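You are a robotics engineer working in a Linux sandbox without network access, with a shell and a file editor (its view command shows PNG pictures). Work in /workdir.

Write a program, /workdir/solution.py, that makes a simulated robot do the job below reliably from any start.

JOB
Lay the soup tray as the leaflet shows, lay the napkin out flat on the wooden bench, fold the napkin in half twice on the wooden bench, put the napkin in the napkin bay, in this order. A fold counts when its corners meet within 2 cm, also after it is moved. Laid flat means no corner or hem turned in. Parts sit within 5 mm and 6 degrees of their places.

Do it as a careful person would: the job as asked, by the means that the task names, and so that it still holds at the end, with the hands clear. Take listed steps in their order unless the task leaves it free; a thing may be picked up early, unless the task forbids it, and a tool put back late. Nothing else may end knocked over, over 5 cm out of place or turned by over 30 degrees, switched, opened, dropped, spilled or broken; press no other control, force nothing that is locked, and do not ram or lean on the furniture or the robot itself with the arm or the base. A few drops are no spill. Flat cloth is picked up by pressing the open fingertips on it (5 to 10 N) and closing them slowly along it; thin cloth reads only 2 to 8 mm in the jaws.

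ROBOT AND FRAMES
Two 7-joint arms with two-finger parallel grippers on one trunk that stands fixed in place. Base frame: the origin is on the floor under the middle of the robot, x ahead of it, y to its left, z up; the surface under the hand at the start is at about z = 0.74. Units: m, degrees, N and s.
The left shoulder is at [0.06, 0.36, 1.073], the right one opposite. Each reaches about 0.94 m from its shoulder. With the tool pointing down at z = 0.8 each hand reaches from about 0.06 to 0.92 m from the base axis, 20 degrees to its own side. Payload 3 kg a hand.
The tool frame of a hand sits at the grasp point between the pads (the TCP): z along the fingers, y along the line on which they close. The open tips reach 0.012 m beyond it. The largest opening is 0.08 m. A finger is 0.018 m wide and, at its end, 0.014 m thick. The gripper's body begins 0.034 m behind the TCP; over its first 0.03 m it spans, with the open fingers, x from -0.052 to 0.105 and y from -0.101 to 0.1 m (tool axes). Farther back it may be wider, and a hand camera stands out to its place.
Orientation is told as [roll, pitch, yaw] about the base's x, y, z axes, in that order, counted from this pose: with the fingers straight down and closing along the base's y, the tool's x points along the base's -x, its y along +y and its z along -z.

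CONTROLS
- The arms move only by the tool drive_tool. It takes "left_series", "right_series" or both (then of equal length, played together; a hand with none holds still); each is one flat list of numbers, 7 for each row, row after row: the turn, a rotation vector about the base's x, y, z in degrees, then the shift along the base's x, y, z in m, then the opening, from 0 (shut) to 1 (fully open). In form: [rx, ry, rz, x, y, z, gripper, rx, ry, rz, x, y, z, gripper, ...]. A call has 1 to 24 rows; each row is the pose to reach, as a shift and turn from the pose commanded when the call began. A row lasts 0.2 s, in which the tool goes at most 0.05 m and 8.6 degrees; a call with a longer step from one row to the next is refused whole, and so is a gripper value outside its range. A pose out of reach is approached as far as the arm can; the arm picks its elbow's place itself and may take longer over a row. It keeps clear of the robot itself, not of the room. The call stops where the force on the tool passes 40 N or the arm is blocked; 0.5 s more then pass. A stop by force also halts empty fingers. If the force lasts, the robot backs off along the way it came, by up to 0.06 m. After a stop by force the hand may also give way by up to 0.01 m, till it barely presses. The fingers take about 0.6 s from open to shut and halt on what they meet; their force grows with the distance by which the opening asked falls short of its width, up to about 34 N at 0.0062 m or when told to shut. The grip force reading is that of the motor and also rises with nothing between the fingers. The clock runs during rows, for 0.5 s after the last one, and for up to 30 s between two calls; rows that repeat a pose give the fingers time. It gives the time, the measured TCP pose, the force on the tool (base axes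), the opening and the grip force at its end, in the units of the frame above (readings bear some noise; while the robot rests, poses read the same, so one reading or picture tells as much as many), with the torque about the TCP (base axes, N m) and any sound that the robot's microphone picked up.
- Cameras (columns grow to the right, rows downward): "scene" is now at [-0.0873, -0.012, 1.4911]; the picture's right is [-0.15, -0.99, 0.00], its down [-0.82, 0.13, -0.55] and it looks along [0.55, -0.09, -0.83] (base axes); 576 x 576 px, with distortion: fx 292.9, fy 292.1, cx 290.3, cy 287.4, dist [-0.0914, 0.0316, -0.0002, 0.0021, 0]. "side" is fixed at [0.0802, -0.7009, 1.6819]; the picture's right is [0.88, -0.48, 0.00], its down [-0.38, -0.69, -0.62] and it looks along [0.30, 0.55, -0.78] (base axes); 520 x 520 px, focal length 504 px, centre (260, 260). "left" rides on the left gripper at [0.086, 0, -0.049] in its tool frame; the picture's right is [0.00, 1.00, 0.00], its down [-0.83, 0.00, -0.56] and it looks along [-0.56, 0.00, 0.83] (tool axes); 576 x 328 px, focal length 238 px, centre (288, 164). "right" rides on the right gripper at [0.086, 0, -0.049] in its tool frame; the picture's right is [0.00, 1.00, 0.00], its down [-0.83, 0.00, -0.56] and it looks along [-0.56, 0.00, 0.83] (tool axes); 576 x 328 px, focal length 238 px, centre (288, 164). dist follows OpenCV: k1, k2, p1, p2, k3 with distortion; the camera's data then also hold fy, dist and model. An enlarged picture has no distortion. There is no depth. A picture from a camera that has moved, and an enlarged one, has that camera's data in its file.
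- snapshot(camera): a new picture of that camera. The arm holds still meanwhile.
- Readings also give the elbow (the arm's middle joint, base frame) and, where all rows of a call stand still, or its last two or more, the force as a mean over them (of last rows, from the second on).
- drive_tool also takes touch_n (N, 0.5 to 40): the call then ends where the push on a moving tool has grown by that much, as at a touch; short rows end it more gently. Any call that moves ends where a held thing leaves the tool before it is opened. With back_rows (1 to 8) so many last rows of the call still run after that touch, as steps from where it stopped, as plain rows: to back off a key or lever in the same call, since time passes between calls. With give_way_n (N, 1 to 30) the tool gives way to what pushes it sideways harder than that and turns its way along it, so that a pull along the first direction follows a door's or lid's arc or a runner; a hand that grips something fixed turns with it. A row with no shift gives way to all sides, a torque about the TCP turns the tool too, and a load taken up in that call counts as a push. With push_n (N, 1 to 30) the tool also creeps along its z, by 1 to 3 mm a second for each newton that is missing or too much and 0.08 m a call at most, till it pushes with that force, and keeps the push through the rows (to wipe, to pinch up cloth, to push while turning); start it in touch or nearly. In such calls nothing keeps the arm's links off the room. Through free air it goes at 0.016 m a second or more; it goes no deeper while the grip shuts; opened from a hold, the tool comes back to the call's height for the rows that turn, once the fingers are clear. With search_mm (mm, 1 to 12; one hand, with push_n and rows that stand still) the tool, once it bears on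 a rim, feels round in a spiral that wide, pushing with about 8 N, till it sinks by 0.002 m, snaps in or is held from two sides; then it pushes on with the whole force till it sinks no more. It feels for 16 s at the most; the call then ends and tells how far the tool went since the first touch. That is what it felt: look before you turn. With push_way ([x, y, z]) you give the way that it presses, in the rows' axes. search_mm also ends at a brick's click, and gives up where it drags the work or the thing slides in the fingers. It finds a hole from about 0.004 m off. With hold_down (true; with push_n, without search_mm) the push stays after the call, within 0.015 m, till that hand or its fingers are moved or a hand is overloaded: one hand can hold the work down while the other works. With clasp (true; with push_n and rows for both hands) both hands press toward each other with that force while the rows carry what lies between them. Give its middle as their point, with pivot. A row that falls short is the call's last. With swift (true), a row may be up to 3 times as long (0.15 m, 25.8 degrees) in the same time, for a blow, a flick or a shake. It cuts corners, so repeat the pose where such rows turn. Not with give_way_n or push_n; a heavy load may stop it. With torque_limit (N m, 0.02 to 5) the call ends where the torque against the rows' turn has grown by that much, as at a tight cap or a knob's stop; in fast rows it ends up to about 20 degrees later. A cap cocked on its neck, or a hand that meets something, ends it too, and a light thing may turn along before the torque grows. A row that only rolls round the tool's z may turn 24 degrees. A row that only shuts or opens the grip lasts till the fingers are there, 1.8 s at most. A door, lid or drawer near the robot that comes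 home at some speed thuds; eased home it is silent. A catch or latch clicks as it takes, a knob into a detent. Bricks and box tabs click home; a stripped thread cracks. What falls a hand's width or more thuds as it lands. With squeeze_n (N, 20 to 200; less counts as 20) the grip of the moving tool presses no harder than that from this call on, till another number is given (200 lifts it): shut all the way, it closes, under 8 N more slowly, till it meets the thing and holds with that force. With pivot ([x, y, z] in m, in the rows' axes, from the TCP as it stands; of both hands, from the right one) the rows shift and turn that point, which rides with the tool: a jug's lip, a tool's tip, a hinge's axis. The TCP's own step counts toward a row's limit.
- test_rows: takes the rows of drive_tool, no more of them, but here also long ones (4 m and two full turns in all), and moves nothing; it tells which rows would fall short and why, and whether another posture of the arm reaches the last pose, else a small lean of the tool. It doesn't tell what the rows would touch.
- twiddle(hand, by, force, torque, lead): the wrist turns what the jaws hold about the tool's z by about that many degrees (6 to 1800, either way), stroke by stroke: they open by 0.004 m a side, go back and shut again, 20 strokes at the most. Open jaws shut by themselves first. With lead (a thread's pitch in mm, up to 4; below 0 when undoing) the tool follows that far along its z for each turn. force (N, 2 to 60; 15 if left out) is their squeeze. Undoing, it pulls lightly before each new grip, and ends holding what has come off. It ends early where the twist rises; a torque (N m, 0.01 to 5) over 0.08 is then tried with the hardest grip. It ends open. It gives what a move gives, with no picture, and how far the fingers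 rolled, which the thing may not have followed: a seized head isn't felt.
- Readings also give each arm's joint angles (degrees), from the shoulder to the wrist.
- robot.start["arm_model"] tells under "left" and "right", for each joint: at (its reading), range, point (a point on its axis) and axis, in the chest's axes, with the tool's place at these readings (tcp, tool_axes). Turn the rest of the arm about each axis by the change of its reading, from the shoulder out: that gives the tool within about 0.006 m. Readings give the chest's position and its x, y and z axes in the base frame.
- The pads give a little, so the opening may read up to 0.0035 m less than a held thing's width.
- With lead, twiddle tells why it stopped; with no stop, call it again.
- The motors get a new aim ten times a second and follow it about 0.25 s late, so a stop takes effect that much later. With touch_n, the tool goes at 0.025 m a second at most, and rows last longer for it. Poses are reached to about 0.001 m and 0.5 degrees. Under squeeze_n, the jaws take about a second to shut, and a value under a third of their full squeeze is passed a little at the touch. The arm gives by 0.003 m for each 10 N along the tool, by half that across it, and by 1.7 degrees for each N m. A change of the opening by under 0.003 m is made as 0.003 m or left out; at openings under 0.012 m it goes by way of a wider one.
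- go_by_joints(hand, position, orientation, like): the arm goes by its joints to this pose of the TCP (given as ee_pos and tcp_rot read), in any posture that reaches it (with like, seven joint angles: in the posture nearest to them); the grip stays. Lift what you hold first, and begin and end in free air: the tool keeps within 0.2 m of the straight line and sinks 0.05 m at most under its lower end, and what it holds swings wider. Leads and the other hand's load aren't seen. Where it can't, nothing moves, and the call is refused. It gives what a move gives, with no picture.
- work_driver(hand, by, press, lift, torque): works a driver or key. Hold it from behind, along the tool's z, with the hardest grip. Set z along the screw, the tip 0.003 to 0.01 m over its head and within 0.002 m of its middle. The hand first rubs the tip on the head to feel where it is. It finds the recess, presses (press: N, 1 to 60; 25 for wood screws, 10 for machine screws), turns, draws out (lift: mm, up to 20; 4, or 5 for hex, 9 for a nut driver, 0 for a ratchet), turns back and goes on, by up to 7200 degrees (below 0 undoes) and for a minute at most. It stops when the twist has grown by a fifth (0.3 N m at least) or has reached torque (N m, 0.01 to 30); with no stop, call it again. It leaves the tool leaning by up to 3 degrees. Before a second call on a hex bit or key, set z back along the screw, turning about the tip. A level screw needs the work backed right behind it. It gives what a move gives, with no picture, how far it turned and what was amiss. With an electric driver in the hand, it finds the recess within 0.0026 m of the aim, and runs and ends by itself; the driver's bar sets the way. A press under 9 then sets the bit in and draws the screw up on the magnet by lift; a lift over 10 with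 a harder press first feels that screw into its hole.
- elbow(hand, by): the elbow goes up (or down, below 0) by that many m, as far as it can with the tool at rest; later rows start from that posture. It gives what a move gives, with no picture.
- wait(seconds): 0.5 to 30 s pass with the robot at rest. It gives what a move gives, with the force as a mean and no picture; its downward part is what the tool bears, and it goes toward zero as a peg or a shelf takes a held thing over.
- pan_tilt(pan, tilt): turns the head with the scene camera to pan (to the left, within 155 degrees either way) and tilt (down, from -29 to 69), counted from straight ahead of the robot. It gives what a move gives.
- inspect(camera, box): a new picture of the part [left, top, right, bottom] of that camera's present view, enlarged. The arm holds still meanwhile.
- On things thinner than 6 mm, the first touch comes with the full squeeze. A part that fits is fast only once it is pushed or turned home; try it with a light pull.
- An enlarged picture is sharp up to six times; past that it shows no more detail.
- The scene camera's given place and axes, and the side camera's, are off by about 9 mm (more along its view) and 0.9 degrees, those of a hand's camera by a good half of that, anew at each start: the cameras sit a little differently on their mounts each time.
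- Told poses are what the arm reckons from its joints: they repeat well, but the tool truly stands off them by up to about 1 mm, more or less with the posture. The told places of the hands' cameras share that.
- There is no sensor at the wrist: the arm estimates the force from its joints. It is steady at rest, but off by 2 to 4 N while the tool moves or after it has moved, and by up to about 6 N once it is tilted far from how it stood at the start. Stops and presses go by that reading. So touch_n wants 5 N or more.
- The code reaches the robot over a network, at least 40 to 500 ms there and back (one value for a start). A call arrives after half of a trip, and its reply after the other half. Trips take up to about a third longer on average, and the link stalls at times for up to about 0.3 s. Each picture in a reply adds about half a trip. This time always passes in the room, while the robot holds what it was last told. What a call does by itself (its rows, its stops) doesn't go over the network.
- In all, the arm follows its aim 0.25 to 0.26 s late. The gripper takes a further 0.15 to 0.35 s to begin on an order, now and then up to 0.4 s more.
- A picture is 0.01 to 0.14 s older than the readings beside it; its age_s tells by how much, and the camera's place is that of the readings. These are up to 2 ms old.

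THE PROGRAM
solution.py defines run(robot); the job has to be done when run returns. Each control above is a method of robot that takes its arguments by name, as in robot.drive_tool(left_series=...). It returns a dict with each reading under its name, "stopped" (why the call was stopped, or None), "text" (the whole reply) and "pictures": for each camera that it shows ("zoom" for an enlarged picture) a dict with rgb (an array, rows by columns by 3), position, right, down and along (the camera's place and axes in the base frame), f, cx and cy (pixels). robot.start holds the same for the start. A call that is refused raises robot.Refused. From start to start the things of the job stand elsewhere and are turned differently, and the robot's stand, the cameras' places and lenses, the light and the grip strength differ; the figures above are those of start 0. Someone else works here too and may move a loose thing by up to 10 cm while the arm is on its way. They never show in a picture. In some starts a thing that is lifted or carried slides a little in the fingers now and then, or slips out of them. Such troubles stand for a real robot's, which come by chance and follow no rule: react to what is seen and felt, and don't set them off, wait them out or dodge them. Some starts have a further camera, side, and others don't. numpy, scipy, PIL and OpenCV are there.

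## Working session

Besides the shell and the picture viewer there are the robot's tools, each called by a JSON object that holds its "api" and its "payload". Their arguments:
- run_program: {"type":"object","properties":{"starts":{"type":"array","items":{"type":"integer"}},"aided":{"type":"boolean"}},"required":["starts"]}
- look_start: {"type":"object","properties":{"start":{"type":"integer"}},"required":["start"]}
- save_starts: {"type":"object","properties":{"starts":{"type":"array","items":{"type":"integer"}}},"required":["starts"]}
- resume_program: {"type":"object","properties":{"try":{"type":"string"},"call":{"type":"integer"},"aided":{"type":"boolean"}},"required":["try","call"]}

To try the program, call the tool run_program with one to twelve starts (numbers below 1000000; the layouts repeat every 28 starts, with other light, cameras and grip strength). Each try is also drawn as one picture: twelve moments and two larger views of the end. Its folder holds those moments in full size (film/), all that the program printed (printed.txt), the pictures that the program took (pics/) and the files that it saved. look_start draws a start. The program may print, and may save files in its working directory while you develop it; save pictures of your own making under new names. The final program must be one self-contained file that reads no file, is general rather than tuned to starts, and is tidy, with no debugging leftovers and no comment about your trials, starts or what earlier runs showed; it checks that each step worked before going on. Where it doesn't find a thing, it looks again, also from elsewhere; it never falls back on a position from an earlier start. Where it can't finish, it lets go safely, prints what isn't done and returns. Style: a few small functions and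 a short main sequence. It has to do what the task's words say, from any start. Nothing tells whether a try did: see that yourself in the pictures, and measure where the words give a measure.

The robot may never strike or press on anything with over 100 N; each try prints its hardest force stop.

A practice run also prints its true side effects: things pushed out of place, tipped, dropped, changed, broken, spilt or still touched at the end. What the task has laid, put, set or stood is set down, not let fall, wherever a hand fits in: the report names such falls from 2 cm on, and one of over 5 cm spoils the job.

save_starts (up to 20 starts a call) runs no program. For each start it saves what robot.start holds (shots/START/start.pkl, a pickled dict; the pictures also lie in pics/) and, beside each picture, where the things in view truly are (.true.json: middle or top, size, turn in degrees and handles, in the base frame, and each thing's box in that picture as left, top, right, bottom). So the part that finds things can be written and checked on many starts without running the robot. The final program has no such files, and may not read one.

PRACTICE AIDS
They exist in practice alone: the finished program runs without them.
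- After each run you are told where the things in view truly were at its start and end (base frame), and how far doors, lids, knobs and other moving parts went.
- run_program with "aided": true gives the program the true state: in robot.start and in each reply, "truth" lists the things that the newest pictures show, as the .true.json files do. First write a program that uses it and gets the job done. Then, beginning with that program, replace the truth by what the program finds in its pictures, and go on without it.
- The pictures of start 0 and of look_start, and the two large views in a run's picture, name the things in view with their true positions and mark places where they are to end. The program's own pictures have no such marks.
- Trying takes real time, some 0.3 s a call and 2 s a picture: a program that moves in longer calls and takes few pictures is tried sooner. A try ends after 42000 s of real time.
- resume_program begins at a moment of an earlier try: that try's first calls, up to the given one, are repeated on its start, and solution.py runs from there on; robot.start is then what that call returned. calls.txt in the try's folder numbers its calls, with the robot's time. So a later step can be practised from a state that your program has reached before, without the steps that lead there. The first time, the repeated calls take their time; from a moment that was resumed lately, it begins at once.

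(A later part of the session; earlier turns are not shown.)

```bash
cd /workdir && cat part/70_napkin.py part/80_holding.py
```

```text
# ---------------------------------------------------------------- seeing the napkin

SIDE, PIXEL = 0.30, 0.001


class Sheet:
    """The napkin as seen from straight above. Its outline runs anticlockwise, in steps of 4 mm."""

    def __init__(self, view, middle, z):
        self.view, self.corner = view, np.asarray(middle[:2]) - 0.4
        tint, free = (ground(view, image, z, self.corner, (800, 800), PIXEL) for image in (view.tint, view.free))
        self.white = ramp(tint[..., 0], 0.8, 0.2).astype(np.float32)
        red = cv2.morphologyEx(np.uint8((tint[..., 0] > 0.4) & (tint[..., 1] < 0.05)) & free, cv2.MORPH_OPEN, np.ones((3, 3)))
        cloth = (tint[..., 0] - 2 * tint[..., 1] > 0.36) & cv2.dilate(red, disc(0.014)) & free
        cloth = cv2.morphologyEx(cloth, cv2.MORPH_CLOSE, disc(0.014))
        rim = max(cv2.findContours(cloth, cv2.RETR_EXTERNAL, cv2.CHAIN_APPROX_NONE)[0], key=cv2.contourArea, default=np.zeros((1, 1, 2), int))
        self.mask = cv2.fillPoly(np.zeros_like(cloth), [rim], 1)
        self.share = self.mask.sum() * (PIXEL / SIDE) ** 2
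        self.whole = not (cv2.dilate(self.mask, disc(0.008)) > free).any()
        rim = gaussian_filter1d(self.corner + PIXEL * rim[:, 0, ::-1], 2.5, axis=0, mode="wrap")
        run = np.r_[0, np.cumsum(np.linalg.norm(np.diff(rim, axis=0), axis=1))]
        self.outline = np.array([np.interp(np.arange(0, run[-1] + 1e-6, 0.004), run, rim[:, k]) for k in (0, 1)]).T
        self.inward = unit(np.roll(self.outline, -2, 0) - np.roll(self.outline, 2, 0))[:, ::-1] * [-1, 1]
        self.middle = (self.outline.min(0) + self.outline.max(0)) / 2

    def sample(self, image, xy):
        return map_coordinates(image, np.moveaxis((xy - self.corner) / PIXEL, -1, 0), order=1)

    def hems(self):
        """How much each place of the outline is a hem: red at first, with a white line running along behind."""
        depths = np.arange(0.008, 0.043, 0.002)
        inward = unit(gaussian_filter1d(self.inward, 2, axis=0, mode="wrap"))
        across = self.sample(self.white * self.mask, self.outline[:, None] + depths[:, None] * inward[:, None])
        across = uniform_filter1d(across, 10, axis=0, mode="wrap")
        return ramp(across[:, depths > 0.024].max(1) - across[:, depths < 0.021].max(1), 0.2, 0.5)

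    def grain(self):
        """How much each place of the outline runs along the lines of the pattern."""
        dx, dy = np.gradient(cv2.GaussianBlur(self.white, (0, 0), 2)) * cv2.erode(self.mask, disc(0.012))
        size, bearing = np.hypot(dx, dy), 4 * np.arctan2(dy, dx)
        total, cos, sin = (self.sample(cv2.GaussianBlur(size * part, (0, 0), 12), self.outline + 0.02 * self.inward)
                           for part in (1, np.cos(bearing), np.sin(bearing)))
        bearing = 4 * np.arctan2(*gaussian_filter1d(self.inward, 3, axis=0, mode="wrap").T[::-1])
        return ramp((cos * np.cos(bearing) + sin * np.sin(bearing)) / (total + 1e-6), 0.1, 0.5)

    def tips(self):
        """The square corners of the outline that look like the napkin's own: {place in the outline: point}."""
        outline, depths, tips = self.outline, np.arange(0.006, 0.058, 0.002), {}
        lines = [np.exp(-((depths - margin) / 0.005) ** 2) for margin in np.arange(0.024, 0.043, 0.003)]
        jut = ((np.roll(outline, 8, 0) / 2 + np.roll(outline, -8, 0) / 2 - outline) * self.inward).sum(1)
        for k in np.flatnonzero((jut > 0.012) & (jut == maximum_filter1d(jut, 11, mode="wrap"))):
            ahead, behind = (outline[(k + way * np.array([3, 7, 12])) % len(outline)] for way in (1, -1))
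            a, b = unit(ahead[2] - ahead[0]), unit(behind[2] - behind[0])
            if 55 < angle(a, b) < 125:
                point = ahead[1] + a * np.linalg.solve(np.c_[a, -b], behind[1] - ahead[1])[0]
                white = self.sample(self.white * self.mask, point + depths[:, None, None] * a + depths[:, None] * b)
                if max(np.corrcoef(white.ravel(), np.maximum.outer(p, q).ravel())[0, 1] for p in lines for q in lines) > 0.62:
                    tips[k] = point
        return tips

    def corner_near(self, xy, ways):
        """The corner about here between the edges that face these two ways, or None."""
        axes = towards(np.array(ways)).T
        near = (self.outline - xy) @ axes.T
        near = near[abs(near).max(1) < 0.08]
        tip = near[near.sum(1).argmax()] if len(near) else np.ones(2)
        return xy + near[np.linalg.norm(near - tip, axis=1) < 0.009].max(0) @ axes if abs(tip).max() < 0.05 else None

    def corners(self, line):
        """The corners of the quadrangle that fits the outline, anticlockwise; the first side runs about along line."""
        slope = -cv2.minAreaRect(np.float32(self.outline * [1000, -1000]))[2]
        slope += 90 * round((line - slope) / 90)
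        lines = []
        for a in slope + np.arange(0, 360, 90):
            along, depth = (self.outline @ np.array([towards(a), towards(a + 90)]).T).T
            along, depth = ramp(along, along.min(), along.max()), ramp(depth, depth.min(), depth.max())
            side = self.outline[(abs(along - 0.5) < 0.36) & (depth < 0.4)]
            dx, dy, x, y = cv2.fitLine(np.float32(side * 1000), cv2.DIST_HUBER, 2, 0.01, 0.01)[:, 0]
            lines.append(np.cross([x / 1000, y / 1000, 1], [dx, dy, 0]))
        crossings = np.cross(np.roll(lines, 1, axis=0), lines)
        return crossings[:, :2] / crossings[:, 2:]


def look_at_napkin(bench, xy, span=0.42):
    """The napkin as the left camera shows it from above, sought from this place on."""
    for place in (xy, (0.75, bench.left - 0.2), (0.45, bench.left - 0.22), bench.tray, (0.8, bench.left - 0.25)):
        for _ in range(5):
            yaw, slant = (30, 5) if place[1] < -0.05 else (0, np.clip((place[0] - 0.55) * 120, 0, 30))
            view = bench.view("left", place[:2] + 0.1 * span * towards(yaw), span, yaw, slant)
            sheet = Sheet(view.without(bench.pieces), place, FLOOR if bench.is_on_tray(place) else BENCH + 0.001)
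            note_sheet(sheet)  # DEV
            if sheet.share < 0.06:
                break
            if sheet.whole and distance(sheet.middle, place) < 0.12:
                return sheet
            place, span = sheet.middle + 0.5 * (not sheet.whole) * (sheet.middle - place[:2]), min(span + 0.03, 0.5)
        else:
            return sheet
    raise Unfinished("the napkin was not found")


# ---------------------------------------------------------------- handling the napkin

# The fingers, opened by GAPE, gather a pleat that is PLEAT wide, FOOT from the hem and INSET from the corner.
GAPE, PLEAT, FOOT, INSET = 0.046, 0.038, 0.019, 0.011
PUSH, FIRM_PUSH = 9, 16
DROP = SIDE - PLEAT - FOOT
HANG = DROP + 0.035
STANDBY = (np.array([0.38, -0.18, 1.03]), tool(60))


def fingertips(xy, z, rotation, way=0, tilt=0):
    """The pose with the fingertips z above this place of the bench and the hand leant by tilt towards way."""
    rotation = turn(at(towards(way + 90), 0), tilt) @ rotation
    return at(xy, BENCH + z) - 0.012 * rotation[:, 2], rotation


class Hold:
    """Both hands at a hem, half a span from its middle. line runs from right to left hand, way out over the hem."""

    def __init__(self, middle, line, side, half):
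        self.middle, self.line, self.side, self.half, self.way = np.asarray(middle), line, side, half, line + 90 * side
        self.ends = dict(zip(HANDS, middle + half * np.outer([1, -1], towards(line))))

    @classmethod
    def between(cls, a, b, inset=0.0):
        """The hold on the hem from a to b that has the cloth on its left."""
        line = (heading(b - a) + 22) % 180 - 22
        return cls((a + b) / 2, line, -np.sign(towards(line) @ (b - a)), distance(a, b) / 2 - inset)

    def to(self, middle, line):
        return Hold(middle, line, self.side, self.half)

    def wider(self, by):
        return Hold(self.middle, self.line, self.side, self.half + by)

    def corners(self):
        return dict(zip(HANDS, self.middle + (self.half + INSET) * np.outer([1, -1], towards(self.line))))

    def poses(self, out=0.0, z=0.0, tilt=0, opening=0.0):
        """The inner fingers behind the pleat, or so far out from there. The hands lean apart for room and reach."""
        poses = {}
        for hand, outward in zip(HANDS, (self.line, self.line + 180)):
            xy = self.ends[hand] + (out + opening / 2 - PLEAT - FOOT) * towards(self.way)
            lean = max(15 * ramp(self.half, 0.11, 0.06), 20 * ramp(distance(xy, SHOULDER[hand]), 0.765, 0.83),
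                       22 * ramp(self.half, 0.125, 0.09) * ramp(self.line, 85, 60) * (z > 0.085))
            pose = fingertips(xy - 0.009 * min(lean / 10, 1) * towards(outward), z + 0.009 * np.sin(np.radians(lean)),
                              tool(outward + 180, -lean), self.way, tilt)
            poses[hand] = eased(hand, *pose) if z > 0.05 else pose
        return poses

    def astride(self, z, tilt=0):
        """The open fingers over the place of the pleat."""
        return self.poses((PLEAT - GAPE) / 2, z, tilt, GAPE)

    def __str__(self):  # DEV
        return _fmt((self.middle, float(self.line), int(self.side), self.half))  # DEV


def awkwardness(relief, poses):
    """The cost of these poses by room, by reach, and by how near the right hand is to the left shoulder."""
    cost = 0
    for hand, (position, rotation) in poses.items():
        strained = strain(hand, position, rotation)
        cost += relief.crowding(hand_points(GAPE) @ rotation.T + position) + 1.5 * strained ** 2 + 40 * max(strained - 0.9, 0)
    return cost + (150 * max(0.34 - off_left_shoulder(*poses["right"]), 0) if "right" in poses else 0)


def off_left_shoulder(position, rotation):
    return min(distance(position - back * rotation[:, 2], SHOULDER["left"]) for back in (0, 0.207))


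def effort(relief, poses):
    """The cost of pressing in these poses; near its shoulder the left arm judders when it presses."""
    return awkwardness(relief, poses) + (150 * max(0.475 - off_left_shoulder(*poses["left"]), 0) if "left" in poses else 0)


def crossing(hold, out=0.0):
    """The cost of the right arm's coming near the left one, with the hands so far out from this hold."""
    x, y = hold.middle + (out - PLEAT - FOOT) * towards(hold.way)
    excess = [(y - 0.26 - 0.0042 * hold.line) / 0.025, (x - 0.56 - 0.006 * hold.line) / 0.03, (20 - hold.line) / 20, (hold.line - 120) / 20]
    return np.sum(np.maximum(excess, 0) ** 2)


def hold_effort(relief, hold):
    return effort(relief, hold.astride(0.008)) + crossing(hold)


def hang_effort(hold, out):
    """The cost of holding the napkin up so far out from this hold."""
    stretched = max(stretch(hand, *pose) for hand, pose in hold.poses(out, HANG).items())
    return 40 * max(stretched - 0.75, 0) + crossing(hold, out) / 2


def is_free(bench, relief, points, margin):
    """Whether all these places are on the bare bench."""
    on_bench = (points[:, 0] > bench.front + margin) & (points[:, 1] < bench.left - margin)
    return on_bench.all() and relief.grown[(-1, *cells(points))].max() < BENCH + 0.005


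def creases(corners):
    """The holds that pinch the flat napkin up along one of its two middle lines, to be drawn out to either side."""
    middles = (corners + np.roll(corners, -1, 0)) / 2
    holds = [Hold.between(middles[k], middles[k - 2], INSET) for k in range(4)]
    return [hold.to(hold.middle + (FOOT + PLEAT / 2) * towards(hold.way), hold.line) for hold in holds]


def survey(bench):
    """The places where the napkin can be spread: for each, by the way that a hem faces, its cost, its hold and the cost of halving it."""
    relief, squares = bench.relief(), []
    points = box((-0.155, -0.155, 0), (0.155, 0.155, 0), 0.03)
    for x, y, slope in itertools.product(np.arange(0.18, 0.4, 0.025), np.arange(0.18, 0.46, 0.025), range(0, 90, 10)):
        middle = np.array([bench.front + x, bench.left - y])
        if is_free(bench, relief, on_tray([*middle, slope], points), 0.015):
            corners = middle + SIDE / 2 ** 0.5 * towards(slope - 45 + np.arange(0, 360, 90)).T
            hems = [Hold.between(corners[k], corners[k - 3], INSET) for k in range(4)]
            halving = [hold_effort(relief, hold) for hold in creases(corners)[:2]]
            squares.append({slope + 90 * k: (hold_effort(relief, hem), hem, halving[k % 2]) for k, hem in enumerate(hems)})
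    require(squares, "there is no room on the bench for the napkin")
    return squares


def holding(arms):
    return [hand for hand in HANDS if 0.0006 < arms.width(hand) < 0.012 and arms.opening[hand] == 0]


def hover(bench, poses, opening):
    """Bring the hands to these poses from above, one after the other and each in its natural posture."""
    arms, middle = bench.arms, np.mean([position for position, _ in poses.values()], axis=0)
    for hand, (position, rotation) in poses.items():
        above = eased(hand, at(position + 0.05 * unit(position - middle), BENCH + 0.17), rotation)
        bench.travel(hand, *above, opening)
        arms.repose(hand, *above)
    lower = {hand: (at(position, max(position[2], BENCH + 0.06)), rotation) for hand, (position, rotation) in poses.items()}
    require(not arms.go(lower, poses, hold=1), "the hands cannot get to the napkin")


def press(arms, hands):
    """Let the fingertips sink from just above the cloth till they bear on it."""
    for rows, push in ((5, 7), (3, PUSH), (3, PUSH), (3, PUSH), (3, PUSH)):
        before = [arms.pose(hand)[0][2] for hand in hands]
        require(not arms.go({hand: () for hand in hands}, rows=rows, push_n=push), "the fingers met something hard")
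        if push == PUSH and all(z - arms.pose(hand)[0][2] < 0.0015 or arms.state[hand + "_contact_force"][2] > 7 for z, hand in zip(before, hands)):
            return


def work_fingers(arms, hands, opening, outward, push=PUSH):
    """Open or close the fingers slowly while they press; with outward, only the finger on that side moves."""
    goal = {}
    for hand in hands:
        position, rotation = arms.pose(hand)
        goal[hand] = position + (opening - arms.opening[hand]) / 2 * (rotation[:2, 1] @ outward) * rotation[:, 1], None, opening
    arms.go(goal, rows=10, hold=2 * (opening > 0.012), push_n=push)


def pinch(arms, hands, outward):
    """Press the open fingertips on the cloth, close them slowly along it and grip what they have gathered."""
    press(arms, hands)
    work_fingers(arms, hands, 0.008, outward)
    arms.go({hand: (arms.pose(hand)[0] + 0.001 * UP, None, 0.0) for hand in hands}, hold=2)
    if any(arms.state[hand + "_grip_force"] < 15 for hand in hands):
        arms.go({hand: (arms.pose(hand)[0] + 0.002 * UP,) for hand in hands}, hold=3)
    if weak := [hand for hand in holding(arms) if arms.state[hand + "_grip_force"] < 8]:
        arms.go({hand: (None, None, 0.014) for hand in weak}, hold=1)
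        arms.go({hand: (None, None, 0.0) for hand in weak}, hold=4)
        note("WEAK", weak, [arms.state[hand + "_grip_force"] for hand in weak])  # DEV
    note_cloth(arms, "pinched")  # DEV
    arms.misses = 0 if holding(arms) == list(hands) else arms.misses + 1
    if arms.misses and len(hands) == 2:
        press(arms, hands)
        work_fingers(arms, hands, GAPE, outward)
    require(not arms.misses, "the fingers missed the napkin")


def withdraw(bench):
    """Set down any cloth that is still held, open the fingers, and take the hands up and the right one away."""
    arms, relief, held = bench.arms, bench.relief(), holding(bench.arms)
    if held:
        poses = {hand: arms.pose(hand) for hand in held}
        drop = -max(relief.rise(hand_points(GAPE) @ r.T + p)[1] for p, r in poses.values()) - 0.006
        arms.go({hand: (position - max(drop, 0) * UP,) for hand, (position, _) in poses.items()}, step=0.03)
        arms.go({hand: (None, None, 0.03) for hand in held}, rows=3)
    low = {hand: arms.pose(hand) for hand in HANDS if arms.pose(hand)[0][2] < BENCH + 0.12}
    if low:
        arms.go(*({hand: (at(position, BENCH + heights[hand]) - 0.02 * rotation[:, 2],) for hand, (position, rotation) in low.items()}
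                  for heights in ({"left": 0.08, "right": 0.08}, {"left": 0.17, "right": 0.11})), rows=2)
    if arms.pose("right")[0][1] > STANDBY[0][1] + 0.02:
        bench.travel("right", *STANDBY)


def aim_at_corners(bench, hold):
    """The hold on the two corners that the hands' cameras show about at those of this one."""
    corners = [Sheet(bench.look(hand), xy, BENCH + 0.001).corner_near(xy, (hold.way, heading(xy - hold.middle)))
               for hand, xy in hold.corners().items()]
    note_corners(hold, corners)  # DEV
    require(all(corner is not None for corner in corners), "the napkin's corners are not where they should be")
    return Hold((corners[0] + corners[1]) / 2, heading(corners[0] - corners[1]), hold.side, distance(*corners) / 2 - INSET)


def take(arms, hold, outward):
    """Pinch up a pleat with both hands; after a miss, with more weight on one finger or the other."""
    tilt = (0, 0.7, -0.7)[arms.misses % 3]
    require(not arms.go(hold.astride(0.012, tilt), hold=1), "the hands cannot get to the napkin")
    pinch(arms, HANDS, outward)


def carry(arms, hold, end, out, height):
    """Turn the hold till the arms do not cross, lift the napkin to this height, and bring it so far out from this end."""
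    way = [hold.poses(z=0.04)]
    if hold.line < (55 if height > 0.2 else 35):
        pivot = hold.ends["right"] + 0.3 * (end.middle - hold.middle)
        way += [hold.to(pivot + hold.half * towards(line), line).poses(z=0.09) for line in np.linspace(hold.line, 60, 4)[1:]]
        hold = hold.to(pivot + hold.half * towards(60), 60)
    start = hold.to(hold.middle - (height - 0.2) * 0.7 * towards(hold.way), hold.line)
    shift = end.middle + out * towards(end.way) - start.middle
    shares = np.linspace(0, 1, int(max(abs(end.line - start.line) / 15, np.linalg.norm(shift) / 0.08)) + 2)
    way += [end.to(start.middle + s * shift, start.line + s * (end.line - start.line)).poses(z=height) for s in shares]
    if arms.go(*way, step=0.04, hold=2) and holding(arms) == list(HANDS):
        arms.go(way[-1], step=0.04)
    note_cloth(arms, "hang")  # DEV
    if holding(arms) != list(HANDS) or max(distance(arms.pose(hand)[0], way[-1][hand][0]) for hand in HANDS) > 0.025:
        arms.go(start.poses(z=min(arms.pose("left")[0][2] - BENCH, height)), step=0.04)
        raise Unfinished("the napkin could not be carried")


def draw_taut(arms, end, out):
    """Move the hands apart till the hem between them is taut. Returns the hold with that span."""
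    def span(poses):
        return distance(*(position for position, _ in poses))

    wide = end.wider(min(0.03, SIDE / 2 - INSET + 0.008 - end.half))
    arms.go(wide.poses(out, HANG), step=0.0015, touch_n=5)
    note("taut", end.half, (span(map(arms.pose, HANDS)) - span(end.poses(out, HANG).values())) / 2, arms.state["stopped"] is not None)  # DEV
    return wide.wider((span(map(arms.pose, HANDS)) - span(wide.poses(out, HANG).values())) / 2 - 0.001)


def set_down(arms, end):
    """Set the held hem down with its foot outwards, step back with the inner fingers, and draw the pleat flat with the outer ones."""
    way, outward = [(-0.008, 0.032, -20), (0, 0.022, -20), (0, 0.011, -20), (0, 0.007, 5)], towards(end.way)
    stopped = arms.go(*(end.poses(*step) for step in way), step=0.02, hold=1)
    require(not stopped and holding(arms) == list(HANDS), "the napkin could not be set down")
    press(arms, HANDS)
    work_fingers(arms, HANDS, 0.036, -outward)
    level = {hand: (arms.pose(hand)[0] + at(0.001 * outward, -0.002), rotation) for hand, (_, rotation) in end.poses().items()}
    arms.go(level, rows=3, hold=3, push_n=FIRM_PUSH)
    work_fingers(arms, HANDS, 0.078, outward, FIRM_PUSH)
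    note_snap(arms, "opened", end)  # DEV
```

```bash
cd /workdir && cat part/82_spreading.py
```

```text
# ---------------------------------------------------------------- spreading the napkin

# A lay by two hands begins SWEEP behind its end, so that the lower hem is brushed along the bench.
SWEEP = DROP + 0.06


def sides_of(corners):
    return np.linalg.norm(np.roll(corners, -1, 0) - corners, axis=1)


def flaws(sheet):
    """How far each corner of the nearly flat napkin falls short, and the worst of its flaws, where 1 is the limit."""
    corners, hems = sheet.corners(90), sheet.hems()
    apart = np.linalg.norm(corners[:, None] - sheet.outline, axis=2)
    tucked = 1 - uniform_filter1d(np.where(apart.min(0) > 0.035, hems, 1), 12, mode="wrap").min()
    notch = (((np.roll(sheet.outline, 7, 0) + np.roll(sheet.outline, -7, 0)) / 2 - sheet.outline) * -sheet.inward).sum(1).max()
    note("flat?", sheet.share, sides_of(corners), apart.min(1), hems.mean(), tucked, notch)  # DEV
    return apart.min(1), max((1.02 - sheet.share) / 0.04, (SIDE - sides_of(corners).min()) / 0.013, apart.min(1).max() / 0.011,
                             tucked / 0.55, notch / 0.005, (1 - hems.mean()) / 0.1)


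def snug(sheet, hold):
    """The hold, moved across its line till each hand is at the edge of the cloth."""
    depths, inward = np.arange(-0.012, 0.03, 0.001), -towards(hold.way)
    left, right = (xy + depths[sheet.sample(sheet.mask, xy + depths[:, None] * inward).argmax()] * inward for xy in hold.ends.values())
    return Hold((left + right) / 2, hold.line + (heading(left - right) - hold.line + 180) % 360 - 180, hold.side, distance(left, right) / 2)


def choose_hold(bench, sheet, failed, last):
    """The best hold on one hem: wide, at corners, and rather not on the hem that was held last.

    Returns it and the ways, counted from its line, that the corners in it face; or None.
    """
    relief, points, count = bench.relief(), sheet.outline.copy(), len(sheet.outline)
    is_tip = np.zeros(count, bool)
    for k, point in sheet.tips().items():
        points[np.arange(k - 2, k + 3) % count], is_tip[np.arange(k - 2, k + 3) % count] = point, True
    first, steps = (index.ravel() for index in np.mgrid[0:count, 36:min(count // 2, 82) + 1])
    final = (first + steps) % count
    a, b = points[first], points[final]
    chords, along = np.linalg.norm(b - a, axis=1), unit(b - a)
    inward = along[:, ::-1] * [-1, 1]
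    sums = np.cumsum(np.tile(np.maximum(sheet.hems(), 0.65 * sheet.grain()), 2))
    score = ramp((sums[first + steps - 5] - sums[first + 5]) / (steps - 10), 0.35, 0.9)
    score *= (0.004 * steps < 1.04 * chords) & (chords < 1.03 * SIDE)
    for end, index, way in ((a, first, 1), (b, final, -1)):
        score *= (unit(points[(index + 6 * way) % count] - end) * way * along).sum(1) > 0.93
        for depth in (0.012, PLEAT + FOOT + 0.008):
            score *= sheet.sample(sheet.mask, end + 0.008 * way * along + depth * inward) > 0
    score *= chords + 0.07 * is_tip[first] * (is_tip[final] | (along @ towards(68) > 0)) + 0.07 * is_tip[final]
    if last is not None:
        score *= np.where(inward @ towards(last.way) < -0.8, 0.55, 1)
    for hold in failed:
        score *= (np.linalg.norm((a + b) / 2 - hold.middle, axis=1) > 0.025) | (abs(chords / 2 - INSET - hold.half) > 0.02)
    best, seen = (0.035, None), set()
    for k in np.argsort(-score)[:np.count_nonzero(score)]:
        if score[k] > best[0] and (key := (first[k] // 3, final[k] // 3)) not in seen:
            seen.add(key)
            hold = Hold.between(a[k], b[k], INSET)
            if is_free(bench, relief, np.array([a[k], b[k]]), 0.005) and (value := score[k] * (1 - hold_effort(relief, hold) / 16)) > best[0]:
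                best = value, (snug(sheet, hold), [90 + 90 * side * hold.side for side, index in ((-1, first[k]), (1, final[k])) if is_tip[index]])
    note("choice", best[0], best[1] and (str(best[1][0]), best[1][1], hold_effort(relief, best[1][0])), is_tip.sum() // 5)  # DEV
    return best[1]


def plan_lay(relief, squares, hold, corners):
    """Where this hold is to end, so that the hem wanted next is within reach: that at a held corner, if only one is held."""
    options, wide = [], hold.half > 0.12
    places = [(np.cos(np.radians(corners[0])), 0), (0, 5), (-1, 8)] if len(corners) == 1 else [(0, 0), (-1, 3)]
    for hems in squares:
        for way, (cost, hem, halving) in hems.items():
            folding = min(halving, hems[(way + 90) % 360][2] + 6)
            beside = min(hems[round(hem.line + a) % 360][0] for a in corners or (0, 180))
            later = 0.25 * min(hems[(way + 180) % 360][0], 12) + 0.5 * min(folding, 20) if wide else 0.6 * min(beside, 16)
            for shift, extra in places[:1 if wide else 3] if hem.side == hold.side and cost < 25 else ():
                end = hold.to(hem.middle + shift * (hem.half - hold.half) * towards(hem.line), hem.line)
                options.append((hold_effort(relief, end) + hang_effort(end, -SWEEP) + later + extra, end))
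    require(options, "there is no room on the bench for the napkin")
    note("ends", [(str(e), c) for c, e in [min(options, key=lambda option: option[0])]])  # DEV
    return min(options, key=lambda option: option[0])[1]


def lay_by_two(bench, squares, hold, corners):
    """Lift the napkin by its hem and draw it out on the bench. Returns where that hem lies now."""
    arms, end = bench.arms, plan_lay(bench.relief(), squares, hold, corners)
    if len(corners) == 2 and hold.half > 0.125:
        hover(bench, hold.wider(-0.025).astride(0.08), GAPE)
        hold = aim_at_corners(bench, hold)
        end = hold.to(end.middle, end.line)
    else:
        hover(bench, hold.astride(0.045), GAPE)
    take(arms, hold, towards(hold.way))
    carry(arms, hold, end, -SWEEP, HANG)
    end = draw_taut(arms, end, -SWEEP)
    slope = [(0.015 - SWEEP, DROP - 0.005)] + [(-0.015 - 1.05 * (z - 0.02), z) for z in np.linspace(DROP - 0.02, 0.05, 4)]
    require(not arms.go(*(end.poses(*step) for step in slope), step=0.035), "the napkin could not be drawn out")
    set_down(arms, end)
    return end


def plan_kite(bench):
    """The place and the way to which one hand best draws the napkin, so that both can then take a hem beside its head."""
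    def cost(kite):
        head, way = kite
        right, left = head - 0.28 * towards(way + np.array([20, -20])).T
        hems = [Hold.between(right, head, 0.03), Hold.between(head, left, 0.03)]
        return sum(min(hold_effort(relief, hem), 20) for hem in hems) + effort(relief, {"left": fingertips(head, 0.01, tool(way - 90))})

    relief, shape = bench.relief(), np.array([(0.03, 0), (-0.25, 0.11), (-0.25, -0.11), (-0.33, -0.08), (-0.39, 0)])
    kites = [(np.array([x, bench.left - y]), way) for x in np.arange(0.5, 0.8, 0.03) for y in np.arange(0.05, 0.3, 0.03) for way in range(30, 90, 10)]
    kites = [(head, way) for head, way in kites if is_free(bench, relief, on_tray([*head, way], shape), 0.01)]
    require(kites, "there is no room on the bench for the napkin")
    note("kite", min(kites, key=cost), min(map(cost, kites)))  # DEV
    return min(kites, key=cost)


def choose_pinch(bench, sheet, shunned):
    """The left hand's pose for a pinch at a corner of the cloth, or else at its edge, but on the tray in its middle."""
    def cost(option):
        xy, extra, (position, rotation) = option
        return (effort(relief, {"left": (position - 0.008 * UP, rotation)}) + extra - 10 * distance(xy, sheet.middle)
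                + sum(8 * ramp(distance(xy, place), 0.16, 0.04) for place in shunned))

    relief, tips, options = bench.relief(), sheet.tips(), []
    places = [(sheet.outline[k] + 0.028 * sheet.inward[k], 4 * (k not in tips)) for k in [*tips, *range(0, len(sheet.outline), 6)]]
    if bench.is_on_tray(sheet.middle):
        places = [(sheet.middle + 0.02 * towards(a), 0) for a in range(0, 360, 45)]
    for xy, extra in places:
        if sheet.sample(sheet.mask, xy + 0.012 * towards(np.arange(0, 360, 60)).T).all() and xy[0] > bench.front + 0.03 and xy[1] < bench.left - 0.03:
            z, bearing = 0.016 + 0.008 * bench.is_on_tray(xy), heading(xy - SHOULDER["left"][:2])
            options += [(xy, extra + abs(lean) / 20, fingertips(xy, z, tool(bearing + yaw, lean)))
                        for yaw, lean in ((0, 0), (-60, 0), (-120, 0), (60, 0), (0, -12), (0, -20), (-170, 20), (-170, 30))]
    require(options, "the napkin lies where it cannot be picked up")
    note("by one", min(map(cost, options)), min(options, key=cost)[:2])  # DEV
    return min(options, key=cost)[2]


def lay_by_one(bench, pose, head, way):
    """Lift the napkin with the left hand and draw it out along way, up to the place for its head."""
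    arms, length = bench.arms, 0.39
    hover(bench, {"left": pose}, 0.04)
    pinch(arms, ["left"], np.zeros(2))
    middle = head - length / 2 * towards(way)
    lift = [(pose[0] + (length + 0.03 if bench.is_on_tray(pose[0]) else 0.1) * UP, pose[1]),
            (at(pose[0][:2] + 0.3 * (middle - pose[0][:2]), BENCH + length + 0.05), pose[1])]
    slope = [fingertips(head - z * towards(way), z, tool(way - 90)) for z in (length + 0.02, 0.3, 0.2, 0.1, 0.008)]
    stopped = arms.go(*({"left": eased("left", *step)} for step in lift + slope[:1]), step=0.04, hold=2)
    require(not stopped and not arms.go(*({"left": eased("left", *step)} for step in slope[1:]), step=0.04), "the napkin could not be carried")
    press(arms, ["left"])
    work_fingers(arms, ["left"], 0.04, np.zeros(2))


def stroke_out(bench, corner, gap, outward):
    """Hold the napkin down with one finger, and with the other stroke out its corner, which falls short by gap."""
    relief, xy = bench.relief(), corner - (min(2 * gap, 0.06) + 0.027) * outward
    options = [{hand: fingertips(xy, 0.02, tool(heading(outward) + a, lean))} for lean in (0, -12, 12) for hand in HANDS for a in (-90, 90)]
    poses = min(options, key=lambda poses: max(effort(relief, poses), 1))
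    note("stroke", corner, gap, list(poses), effort(relief, poses))  # DEV
    require(effort(relief, poses) < 8, "the napkin's corner is out of reach")
    if "right" in poses:
        bench.rest("left")
    hover(bench, poses, 0.014)
    press(bench.arms, list(poses))
    work_fingers(bench.arms, list(poses), 0.078, outward)


def spread(bench, squares, near):
    """Lay the napkin out again and again, each time by a longer stretch of hem, till it lies flat.

    Returns it and the hold on the hem that was laid last, if any.
    """
    (head, way), holds, shunned, last, most, stalled, stroked = plan_kite(bench), [], [], None, 0, 0, False
    for tries in range(50):
        sheet = look_at_napkin(bench, near)
        gaps, worst = flaws(sheet) if sheet.share > 0.9 else (np.zeros(4), np.inf)
        if worst < 1 + 0.4 * ramp(tries, 14, 30) and min(hold_effort(bench.relief(), hold) for hold in creases(sheet.corners(90))) < 14:
            return sheet, last
        require(_D["sim"] < _D.get("limit", 1e9), "out of practice time")  # DEV
        most, stalled = (sheet.share, 0) if sheet.share > most + 0.05 else (most, stalled + (not holds))
        stroked = not stroked and sheet.share > 0.96 and 0.011 < gaps.max() < 0.042
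        choice = choose_hold(bench, sheet, holds[:-2], last) if stalled < (10 if sheet.share > 0.8 else 4) else None
        try:
            if stroked:
                corner, near = sheet.corners(90)[gaps.argmax()], sheet.middle
                stroke_out(bench, corner, gaps.max(), unit(corner - sheet.corners(90).mean(0)))
            elif choice:
                holds.append(choice[0])
                end = lay_by_two(bench, squares, *choice)
                holds, shunned, last, near = [], [], end, end.middle - SIDE / 2 * towards(end.way)
            else:
                pose = choose_pinch(bench, sheet, shunned)
                shunned.append(pose[0])
                lay_by_one(bench, pose, head, way)
                holds, shunned, last, near, most = [], [head], None, head - 0.16 * towards(way), 0
        except Unfinished as trouble:
            note("TROUBLE", trouble)  # DEV
            near = sheet.middle
        withdraw(bench)
    raise Unfinished("the napkin could not be laid flat")
```

```bash
cd /workdir && cat part/85_folding.py part/90_main.py dev/full_run.py
```

```text
# ---------------------------------------------------------------- folding the napkin

# A folded napkin is taken by its faces where it juts out over the bench's left edge, ASIDE from its corners.
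JUT, ASIDE = 0.025, 0.066
KNOB = dict(aside=0.045)  # DEV
# The way of the fold from hanging free to lying: how far it is from its end, how high, and how far the hands lean.
DRAPE = [(0.2, 0.17, 0), (0.18, 0.135, 15), (0.13, 0.105, 35), (0.07, 0.06, 38), (0.04, 0.035, 38), (0, 0.035, 38)]


def drape(end):
    return [end.poses(PLEAT + FOOT - back, z, tilt) for back, z, tilt in DRAPE]


def plan_fold(bench, corners, last):
    """The middle line by which the flat napkin is best taken, rather the one that halves the hem held last, and where it is to end."""
    def cost(end):
        middle = end.middle - SIDE / 4 * towards(end.way)
        is_clear = is_free(bench, relief, on_tray([*middle, end.way], box((-0.09, -0.155, 0), (0.085, 0.155, 0), 0.03)), 0.008)
        sliding = effort(relief, {"left": fingertips(middle + 0.08 * towards(end.line), 0.014, tool(0))})
        return (max(awkwardness(relief, poses) for poses in drape(end)) + crossing(end, PLEAT + FOOT) / 2 + sliding
                + abs(end.line - 90) / 4 + 8 * (bench.left - middle[1]) + 100 * (not is_clear))

    relief, holds = bench.relief(), creases(corners)
    hold = min(holds, key=lambda hold: hold_effort(relief, hold) + (6 * (towards(hold.line) @ towards(last.line)) ** 2 if last else 0))
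    ends = [Hold((x, bench.left - y), line, side, hold.half) for x in np.arange(0.42, 0.68, 0.02) for y in np.arange(0.17, 0.33, 0.03)
            for line in (70, 80, 90) for side in (-1, 1)]
    end = min(ends, key=cost)
    note("fold 1", str(hold), hold_effort(relief, hold), str(end), cost(end), "last", str(last))  # DEV
    return next(other for other in holds if other.side == end.side and abs(other.line - hold.line) < 1), end


def fold_once(bench, sheet, last):
    """Lift the flat napkin by its middle line and lay it down with both halves together.

    Returns the strip and the way that its open edge faces.
    """
    arms, (hold, end) = bench.arms, plan_fold(bench, sheet.corners(90), last)
    hover(bench, hold.astride(0.045), GAPE)
    take(arms, hold, np.zeros(2))
    carry(arms, hold, end, PLEAT + FOOT - DRAPE[0][0], DRAPE[0][1])
    stopped = arms.go(*drape(end)[1:], step=0.02, hold=1)
    note_cloth(arms, "draped")  # DEV
    require(not stopped and holding(arms) == list(HANDS), "the napkin could not be laid down folded")
    let_slip(bench, {hand: position - 0.03 * rotation[:, 2] for hand, (position, rotation) in drape(end)[-1].items()})
    strip = look_at_napkin(bench, end.middle - SIDE / 4 * towards(end.way), 0.3)
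    note("strip", sides_of(strip.corners(end.line)), strip.share)  # DEV
    note_fold(1)  # DEV
    require(np.all(abs(sides_of(strip.corners(end.line)) - [SIDE, SIDE / 2, SIDE, SIDE / 2]) < 0.014), "the first fold is not even")
    return strip, end.way + 180


def slide(bench, start, end, spin, yaw=0):
    """Press the open left fingertips on the napkin and draw it along, turning it by spin."""
    arms = bench.arms
    hover(bench, {"left": fingertips(start, 0.014 + 0.01 * bench.is_on_tray(start), tool(yaw - spin / 2))}, 0.05)
    press(arms, ["left"])
    z = arms.pose("left")[0][2]
    arms.go({"left": (at(end, z), tool(yaw + spin / 2))}, rows=int(max(distance(start, end) / 0.012, abs(spin) / 4)) + 1, hold=2, push_n=7)
    withdraw(bench)


def bring_to_edge(bench, sheet, way):
    """Slide the napkin till its side that faces way juts out. Returns its corners, those of that side first and as if level."""
    corners = sheet.corners(way + 90)
    lengths = sides_of(corners)[[3, 1], None]
    for _ in range(6):
        along = unit((corners[:2] - corners[:1:-1]).sum(0))
        corners[:2] = corners[:1:-1] + lengths * along
        front, spin = corners[:2].mean(0), (270 - heading(along)) % 360 - 180
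        note("edge", front[1] - bench.left, spin, corners)  # DEV
        if abs(front[1] - bench.left - JUT) < 0.005 and abs(spin) < 7:
            return corners
        start = front - 0.07 * along
        end = np.array([np.clip(start[0], 0.53, 0.6), bench.left + JUT - 0.07])
        slide(bench, start, end, spin)
        corners = look_at_napkin(bench, end + [0, 0.07 - lengths.mean() / 2], 0.2 + lengths.mean() / 2.3).corners(180)
    raise Unfinished("the napkin could not be brought to the bench's edge")


def take_by_faces(bench, corners, side, aside):
    """Grip the drooping side from below and above, near its far (side 1) or near corner. Returns where the fingertips are."""
    arms, along = bench.arms, unit((corners[:2] - corners[:1:-1]).sum(0))
    way, xy = heading(along), corners[int(side < 0)] + side * aside * unit(corners[1] - corners[0])
    xy += along * (bench.left + 0.0025 - xy[1]) / along[1]

    def jaws(out, z, opening):
        return {"left": (*fingertips(xy + (out - opening / 4) * along, z + 0.433 * opening, tool(way - 90), way, 60), opening)}

    bench.travel("left", *jaws(0.08, 0.07, 0.07)["left"])
    require(not arms.go(jaws(0.06, -0.034, 0.07), jaws(0, -0.034, 0.07), step=0.03, hold=1), "the hand cannot get to the bench's edge")
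    arms.go(jaws(0, -0.002, 0.04), jaws(0, 0, 0.008), rows=4)
    arms.shut(["left"])
    note_snap(arms, "face", None, ["left"])  # DEV
    require(holding(arms) == ["left"], "the fingers missed the napkin")
    return xy


def let_slip(bench, away):
    """Open the fingers wide under the napkin's edge and draw each hand away to its position."""
    bench.arms.go({hand: (None, None, GAPE) for hand in away}, rows=4, hold=2)
    note_cloth(bench.arms, "open")  # DEV
    bench.arms.go({hand: (position,) for hand, position in away.items()}, step=0.012, hold=1)
    withdraw(bench)


def fold_again(bench, strip, side):
    """Take the strip's left end by its faces and roll it over onto its right end."""
    arms, corners = bench.arms, bring_to_edge(bench, strip, 90)
    start, back = take_by_faces(bench, corners, side, ASIDE), unit((corners[:1:-1] - corners[:2]).sum(0))
    way, end = heading(back), 2 * (corners.mean(0) - start) @ back - 0.01
    arc = [fingertips(start + run * back, z, tool(way + 90), way, tilt) for run, z, tilt in (
        (0.01, 0.02, -56), (0.04, 0.05, -25), (0.09, 0.07, 10), (0.14, 0.07, 35), (0.2, 0.055, 40), (end, 0.035, 40))]
    note("arc", bench.relief().crowding(hand_points(GAPE) @ arc[-1][1].T + arc[-1][0]))  # DEV
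    stopped = arms.go(*({"left": pose} for pose in arc), step=0.02, hold=1)
    note_snap(arms, "turned", None, ["left"])  # DEV
    require(not stopped and holding(arms) == ["left"], "the napkin could not be turned over")
    let_slip(bench, {"left": arc[-1][0] - 0.03 * arc[-1][1][:, 2]})
    quarter = look_at_napkin(bench, corners.mean(0) + SIDE / 4 * back, 0.26)
    note("quarter", sides_of(quarter.corners(90)), quarter.share)  # DEV
    note_fold(2)  # DEV
    require(np.all(abs(sides_of(quarter.corners(90)) - SIDE / 2) < 0.017), "the second fold is not even")
    return quarter


def plan_bay(bench, hang, aside):
    """The poses that lay the napkin into the bay and leave it; it hangs so far below the fingers, so far to one side."""
    def poses(way, yaw, tilt):
        end = on_tray(bench.tray, BAY) + (hang - SIDE / 4 - 0.01) * towards(way) + 0.75 * aside * towards(yaw)
        steps = [(-hang - 0.008, 0.27), (-hang - 0.008, hang + 0.02), (-hang, hang - 0.002), (-hang / 2 + 0.012, hang / 2 + 0.022),
                 (0, 0.025 + max(tilt, 0) / 2000), (0.045, 0.055)]
        return [fingertips(end + run * towards(way), z + FLOOR - BENCH, tool(yaw), way, tilt) for run, z in steps]

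    def cost(option):
        way = poses(*option)
        strained = max(strain("left", *pose) for pose in way[1:])
        crowding = max(relief.crowding(hand_points(GAPE) @ rotation.T + position) for position, rotation in way[2:])
        return crowding + 1.5 * strained ** 2 + 40 * max(strained - 0.9, 0) + (40 - option[2]) / 8

    relief = bench.relief()
    options = [(way, way + a, tilt) for way in bench.tray[2] + np.arange(0, 360, 90) for a in (-90, 90) for tilt in (40, 33, 26, 18, 10, 0, -12)]
    note("bay", min(options, key=cost), min(map(cost, options)))  # DEV
    return poses(*min(options, key=cost))


def put_in_bay(bench, quarter, side):
    """Take the folded napkin by its faces next to its corners, and lay it into the bay."""
    arms, corners = bench.arms, bring_to_edge(bench, quarter, 90 - 90 * side)
    bench.follow_tray("left", bench.view("left", bench.tray, 0.34, heading(at(bench.tray, 0) - SHOULDER["left"]), 10))
    start = take_by_faces(bench, corners, side, KNOB["aside"])
    way = heading((corners[:2] - corners[:1:-1]).sum(0))
    poses = plan_bay(bench, (start - corners[2:].mean(0)) @ towards(way), (start - corners.mean(0)) @ towards(way - 90))
    lift = [fingertips(start - back * towards(way), z, tool(way - 90), way, tilt) for back, z, tilt in ((0.005, 0.03, 50), (0.08, 0.12, 15), (0.12, 0.27, 0))]
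    arms.go(*({"left": pose} for pose in lift), step=0.025)
    bench.travel("left", *eased("left", *poses[0]))
    note_cloth(arms, "over bay")  # DEV
    stopped = arms.go({"left": poses[1]}, step=0.035, hold=3) or arms.go(*({"left": pose} for pose in poses[2:-1]), step=0.015, hold=1)
    note_snap(arms, "in bay", None, ["left"])  # DEV
    require(not stopped and holding(arms) == ["left"], "the napkin could not be carried")
    let_slip(bench, {"left": poses[-1][0]})


def settle_in_bay(bench):
    """See that the napkin lies folded within the bay; slide it in where it rests on a wall."""
    middle, relief = on_tray(bench.tray, BAY), bench.relief()
    for _ in range(4):
        sheet = look_at_napkin(bench, middle, 0.26)
        corners, reach = sheet.corners(bench.tray[2]), abs(in_tray(bench.tray, sheet.outline) - BAY).max()
        note("laid", sides_of(corners), reach)  # DEV
        note_fold(3)  # DEV
        note_quarter(bench, corners)  # DEV
        require(reach < 0.15 and 0.11 < sides_of(corners).min() and sides_of(corners).max() < 0.185, "the napkin did not come to lie well in its bay")
        if reach < 0.106:
            return
        yaw = min(range(-120, 61, 15), key=lambda yaw: sum(effort(relief, {"left": fingertips(xy, 0.012, tool(yaw))}) for xy in (middle, sheet.middle)))
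        spin = (bench.tray[2] - heading(corners[1] - corners[0] + corners[2] - corners[3]) + 180) % 360 - 180
        slide(bench, corners.mean(0), middle, spin, yaw)
    raise Unfinished("the napkin is not in its bay")


def serve_napkin(bench):
    """Spread, fold and put away the napkin; whatever does not come out well is begun anew."""
    squares, near = survey(bench), (0.8, bench.left - 0.2)
    bench.travel("right", *STANDBY)
    for _ in range(6):
        sheet, last = spread(bench, squares, near)
        note_fold(0)  # DEV
        try:
            strip, way = fold_once(bench, sheet, last)
            side = np.sign(towards(way)[0])
            bench.rest("right")
            put_in_bay(bench, fold_again(bench, strip, side), side)
            settle_in_bay(bench)
            return bench.rest("left")
        except Unfinished as trouble:
            note("TROUBLE", trouble)  # DEV
            withdraw(bench)
            near = sheet.middle
    raise Unfinished("the napkin could not be folded evenly")


# ---------------------------------------------------------------- the job

def look_round(bench):
    """Find the tray with each hand's camera, the bench's edges, the leaflet and the tableware."""
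    bench.rest("right")
    bench.find_tray("left")
    bench.find_edges()
    bench.rest("left")
    bench.find_tray("right")
    bench.find_leaflet()
    bench.find_pieces(WARE)


def stand_clear(bench):
    """Set down whatever is still held and take both hands away."""
    arms = bench.arms
    if bench.held:
        descend(arms, "right", at(arms.pose("right")[0], BENCH + 0.012), arms.pose("right")[1])
        let_go(arms, min(WIDTHS[bench.held.kind] + 0.009, FULLY_OPEN))
        bench.held = None
    for step in (withdraw, lambda bench: bench.rest("right"), lambda bench: bench.rest("left")):
        with contextlib.suppress(Unfinished):
            step(bench)


def run(robot):
    bench = Bench(Arms(robot))
    steps = [(look_round, "find the things"), (lay_tray, "lay the tray"),
             (serve_napkin, "lay the napkin flat, fold it twice and put it in its bay"), (check_tray, "check the tray once more")]
    try:
        while steps:
            steps[0][0](bench)
            note_step(bench, steps[0][1])  # DEV
            steps.pop(0)
    except (Unfinished, robot.Refused) as trouble:
        print(f"Stopped, because {trouble}. Not done:", "; ".join(name for _, name in steps))
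    stand_clear(bench)
def start_no(robot):
    return _STARTS.get(tuple(float(x) for x in np.round(robot.start['left_ee_pos'],3)),0)
_run,_stand,_look,_put=run,stand_clear,look_at_napkin,put_in_bay
def look_at_napkin(bench,xy,span=0.42):
    sheet=_look(bench,xy,span)
    if span<0.35 and sheet.share<0.35:
        p=sheet.view.project(np.c_[sheet.outline,np.full(len(sheet.outline),BENCH+.005)]); a,b=p.min(0)-12,p.max(0)+12
        with contextlib.suppress(Exception): bench.arms.look('left',[int(max(a[0],0)),int(max(a[1],0)),int(min(b[0],576)),int(min(b[1],328))]); note('  zoom',_D['n'])
    return sheet
def put_in_bay(*a):
    _D['c']+=1; KNOB['aside']=(0.045,0.03,0.06)[_D['c']%3]; note('aside',KNOB['aside'])
    return _put(*a)
def stand_clear(bench):
    note('JOB END t=%d'%_D['sim'])
    try:
        while _D['sim']<_D['limit']-330 and bench.pieces and not bench.held and bench.left:
            serve_napkin(bench); note('DONE t=%d'%_D['sim'])
    except Unfinished as trouble: note('UNFINISHED',trouble)
    _stand(bench)
def run(robot):
    _D['watch']=True; _D['limit']=1900; s=start_no(robot); _D['snaps']=('in bay',); _D['c']=s
    note('start',s)
    robot.pan_tilt(pan=10,tilt=52)
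    try: _run(robot); note('END')
    except Exception:
        import traceback; note('CRASH',traceback.format_exc())
_STARTS={(0.496, 0.175, 1.02): 0, (0.518, 0.177, 1.041): 1, (0.601, 0.231, 1.052): 2, (0.539, 0.196, 1.068): 3, (0.577, 0.224, 1.039): 4, (0.5, 0.152, 0.999): 5, (0.602, 0.341, 1.073): 6, (0.406, 0.056, 1.067): 7, (0.508, 0.179, 1.046): 8, (0.632, 0.28, 1.065): 9, (0.546, 0.287, 1.076): 10, (0.437, 0.278, 1.038): 11, (0.613, 0.281, 1.048): 12, (0.541, 0.272, 1.045): 13, (0.594, 0.186, 0.999): 14, (0.601, 0.212, 1.014): 15, (0.477, 0.274, 1.029): 16, (0.605, 0.242, 1.035): 17, (0.596, 0.336, 0.978): 18, (0.629, 0.187, 1.016): 19, (0.54, 0.174, 1.031): 20, (0.581, 0.255, 1.047): 21, (0.65, 0.253, 1.061): 22, (0.619, 0.213, 0.978): 23, (0.637, 0.162, 1.003): 24, (0.577, 0.165, 1.036): 25, (0.564, 0.221, 0.999): 26, (0.492, 0.18, 1.069): 27}
```

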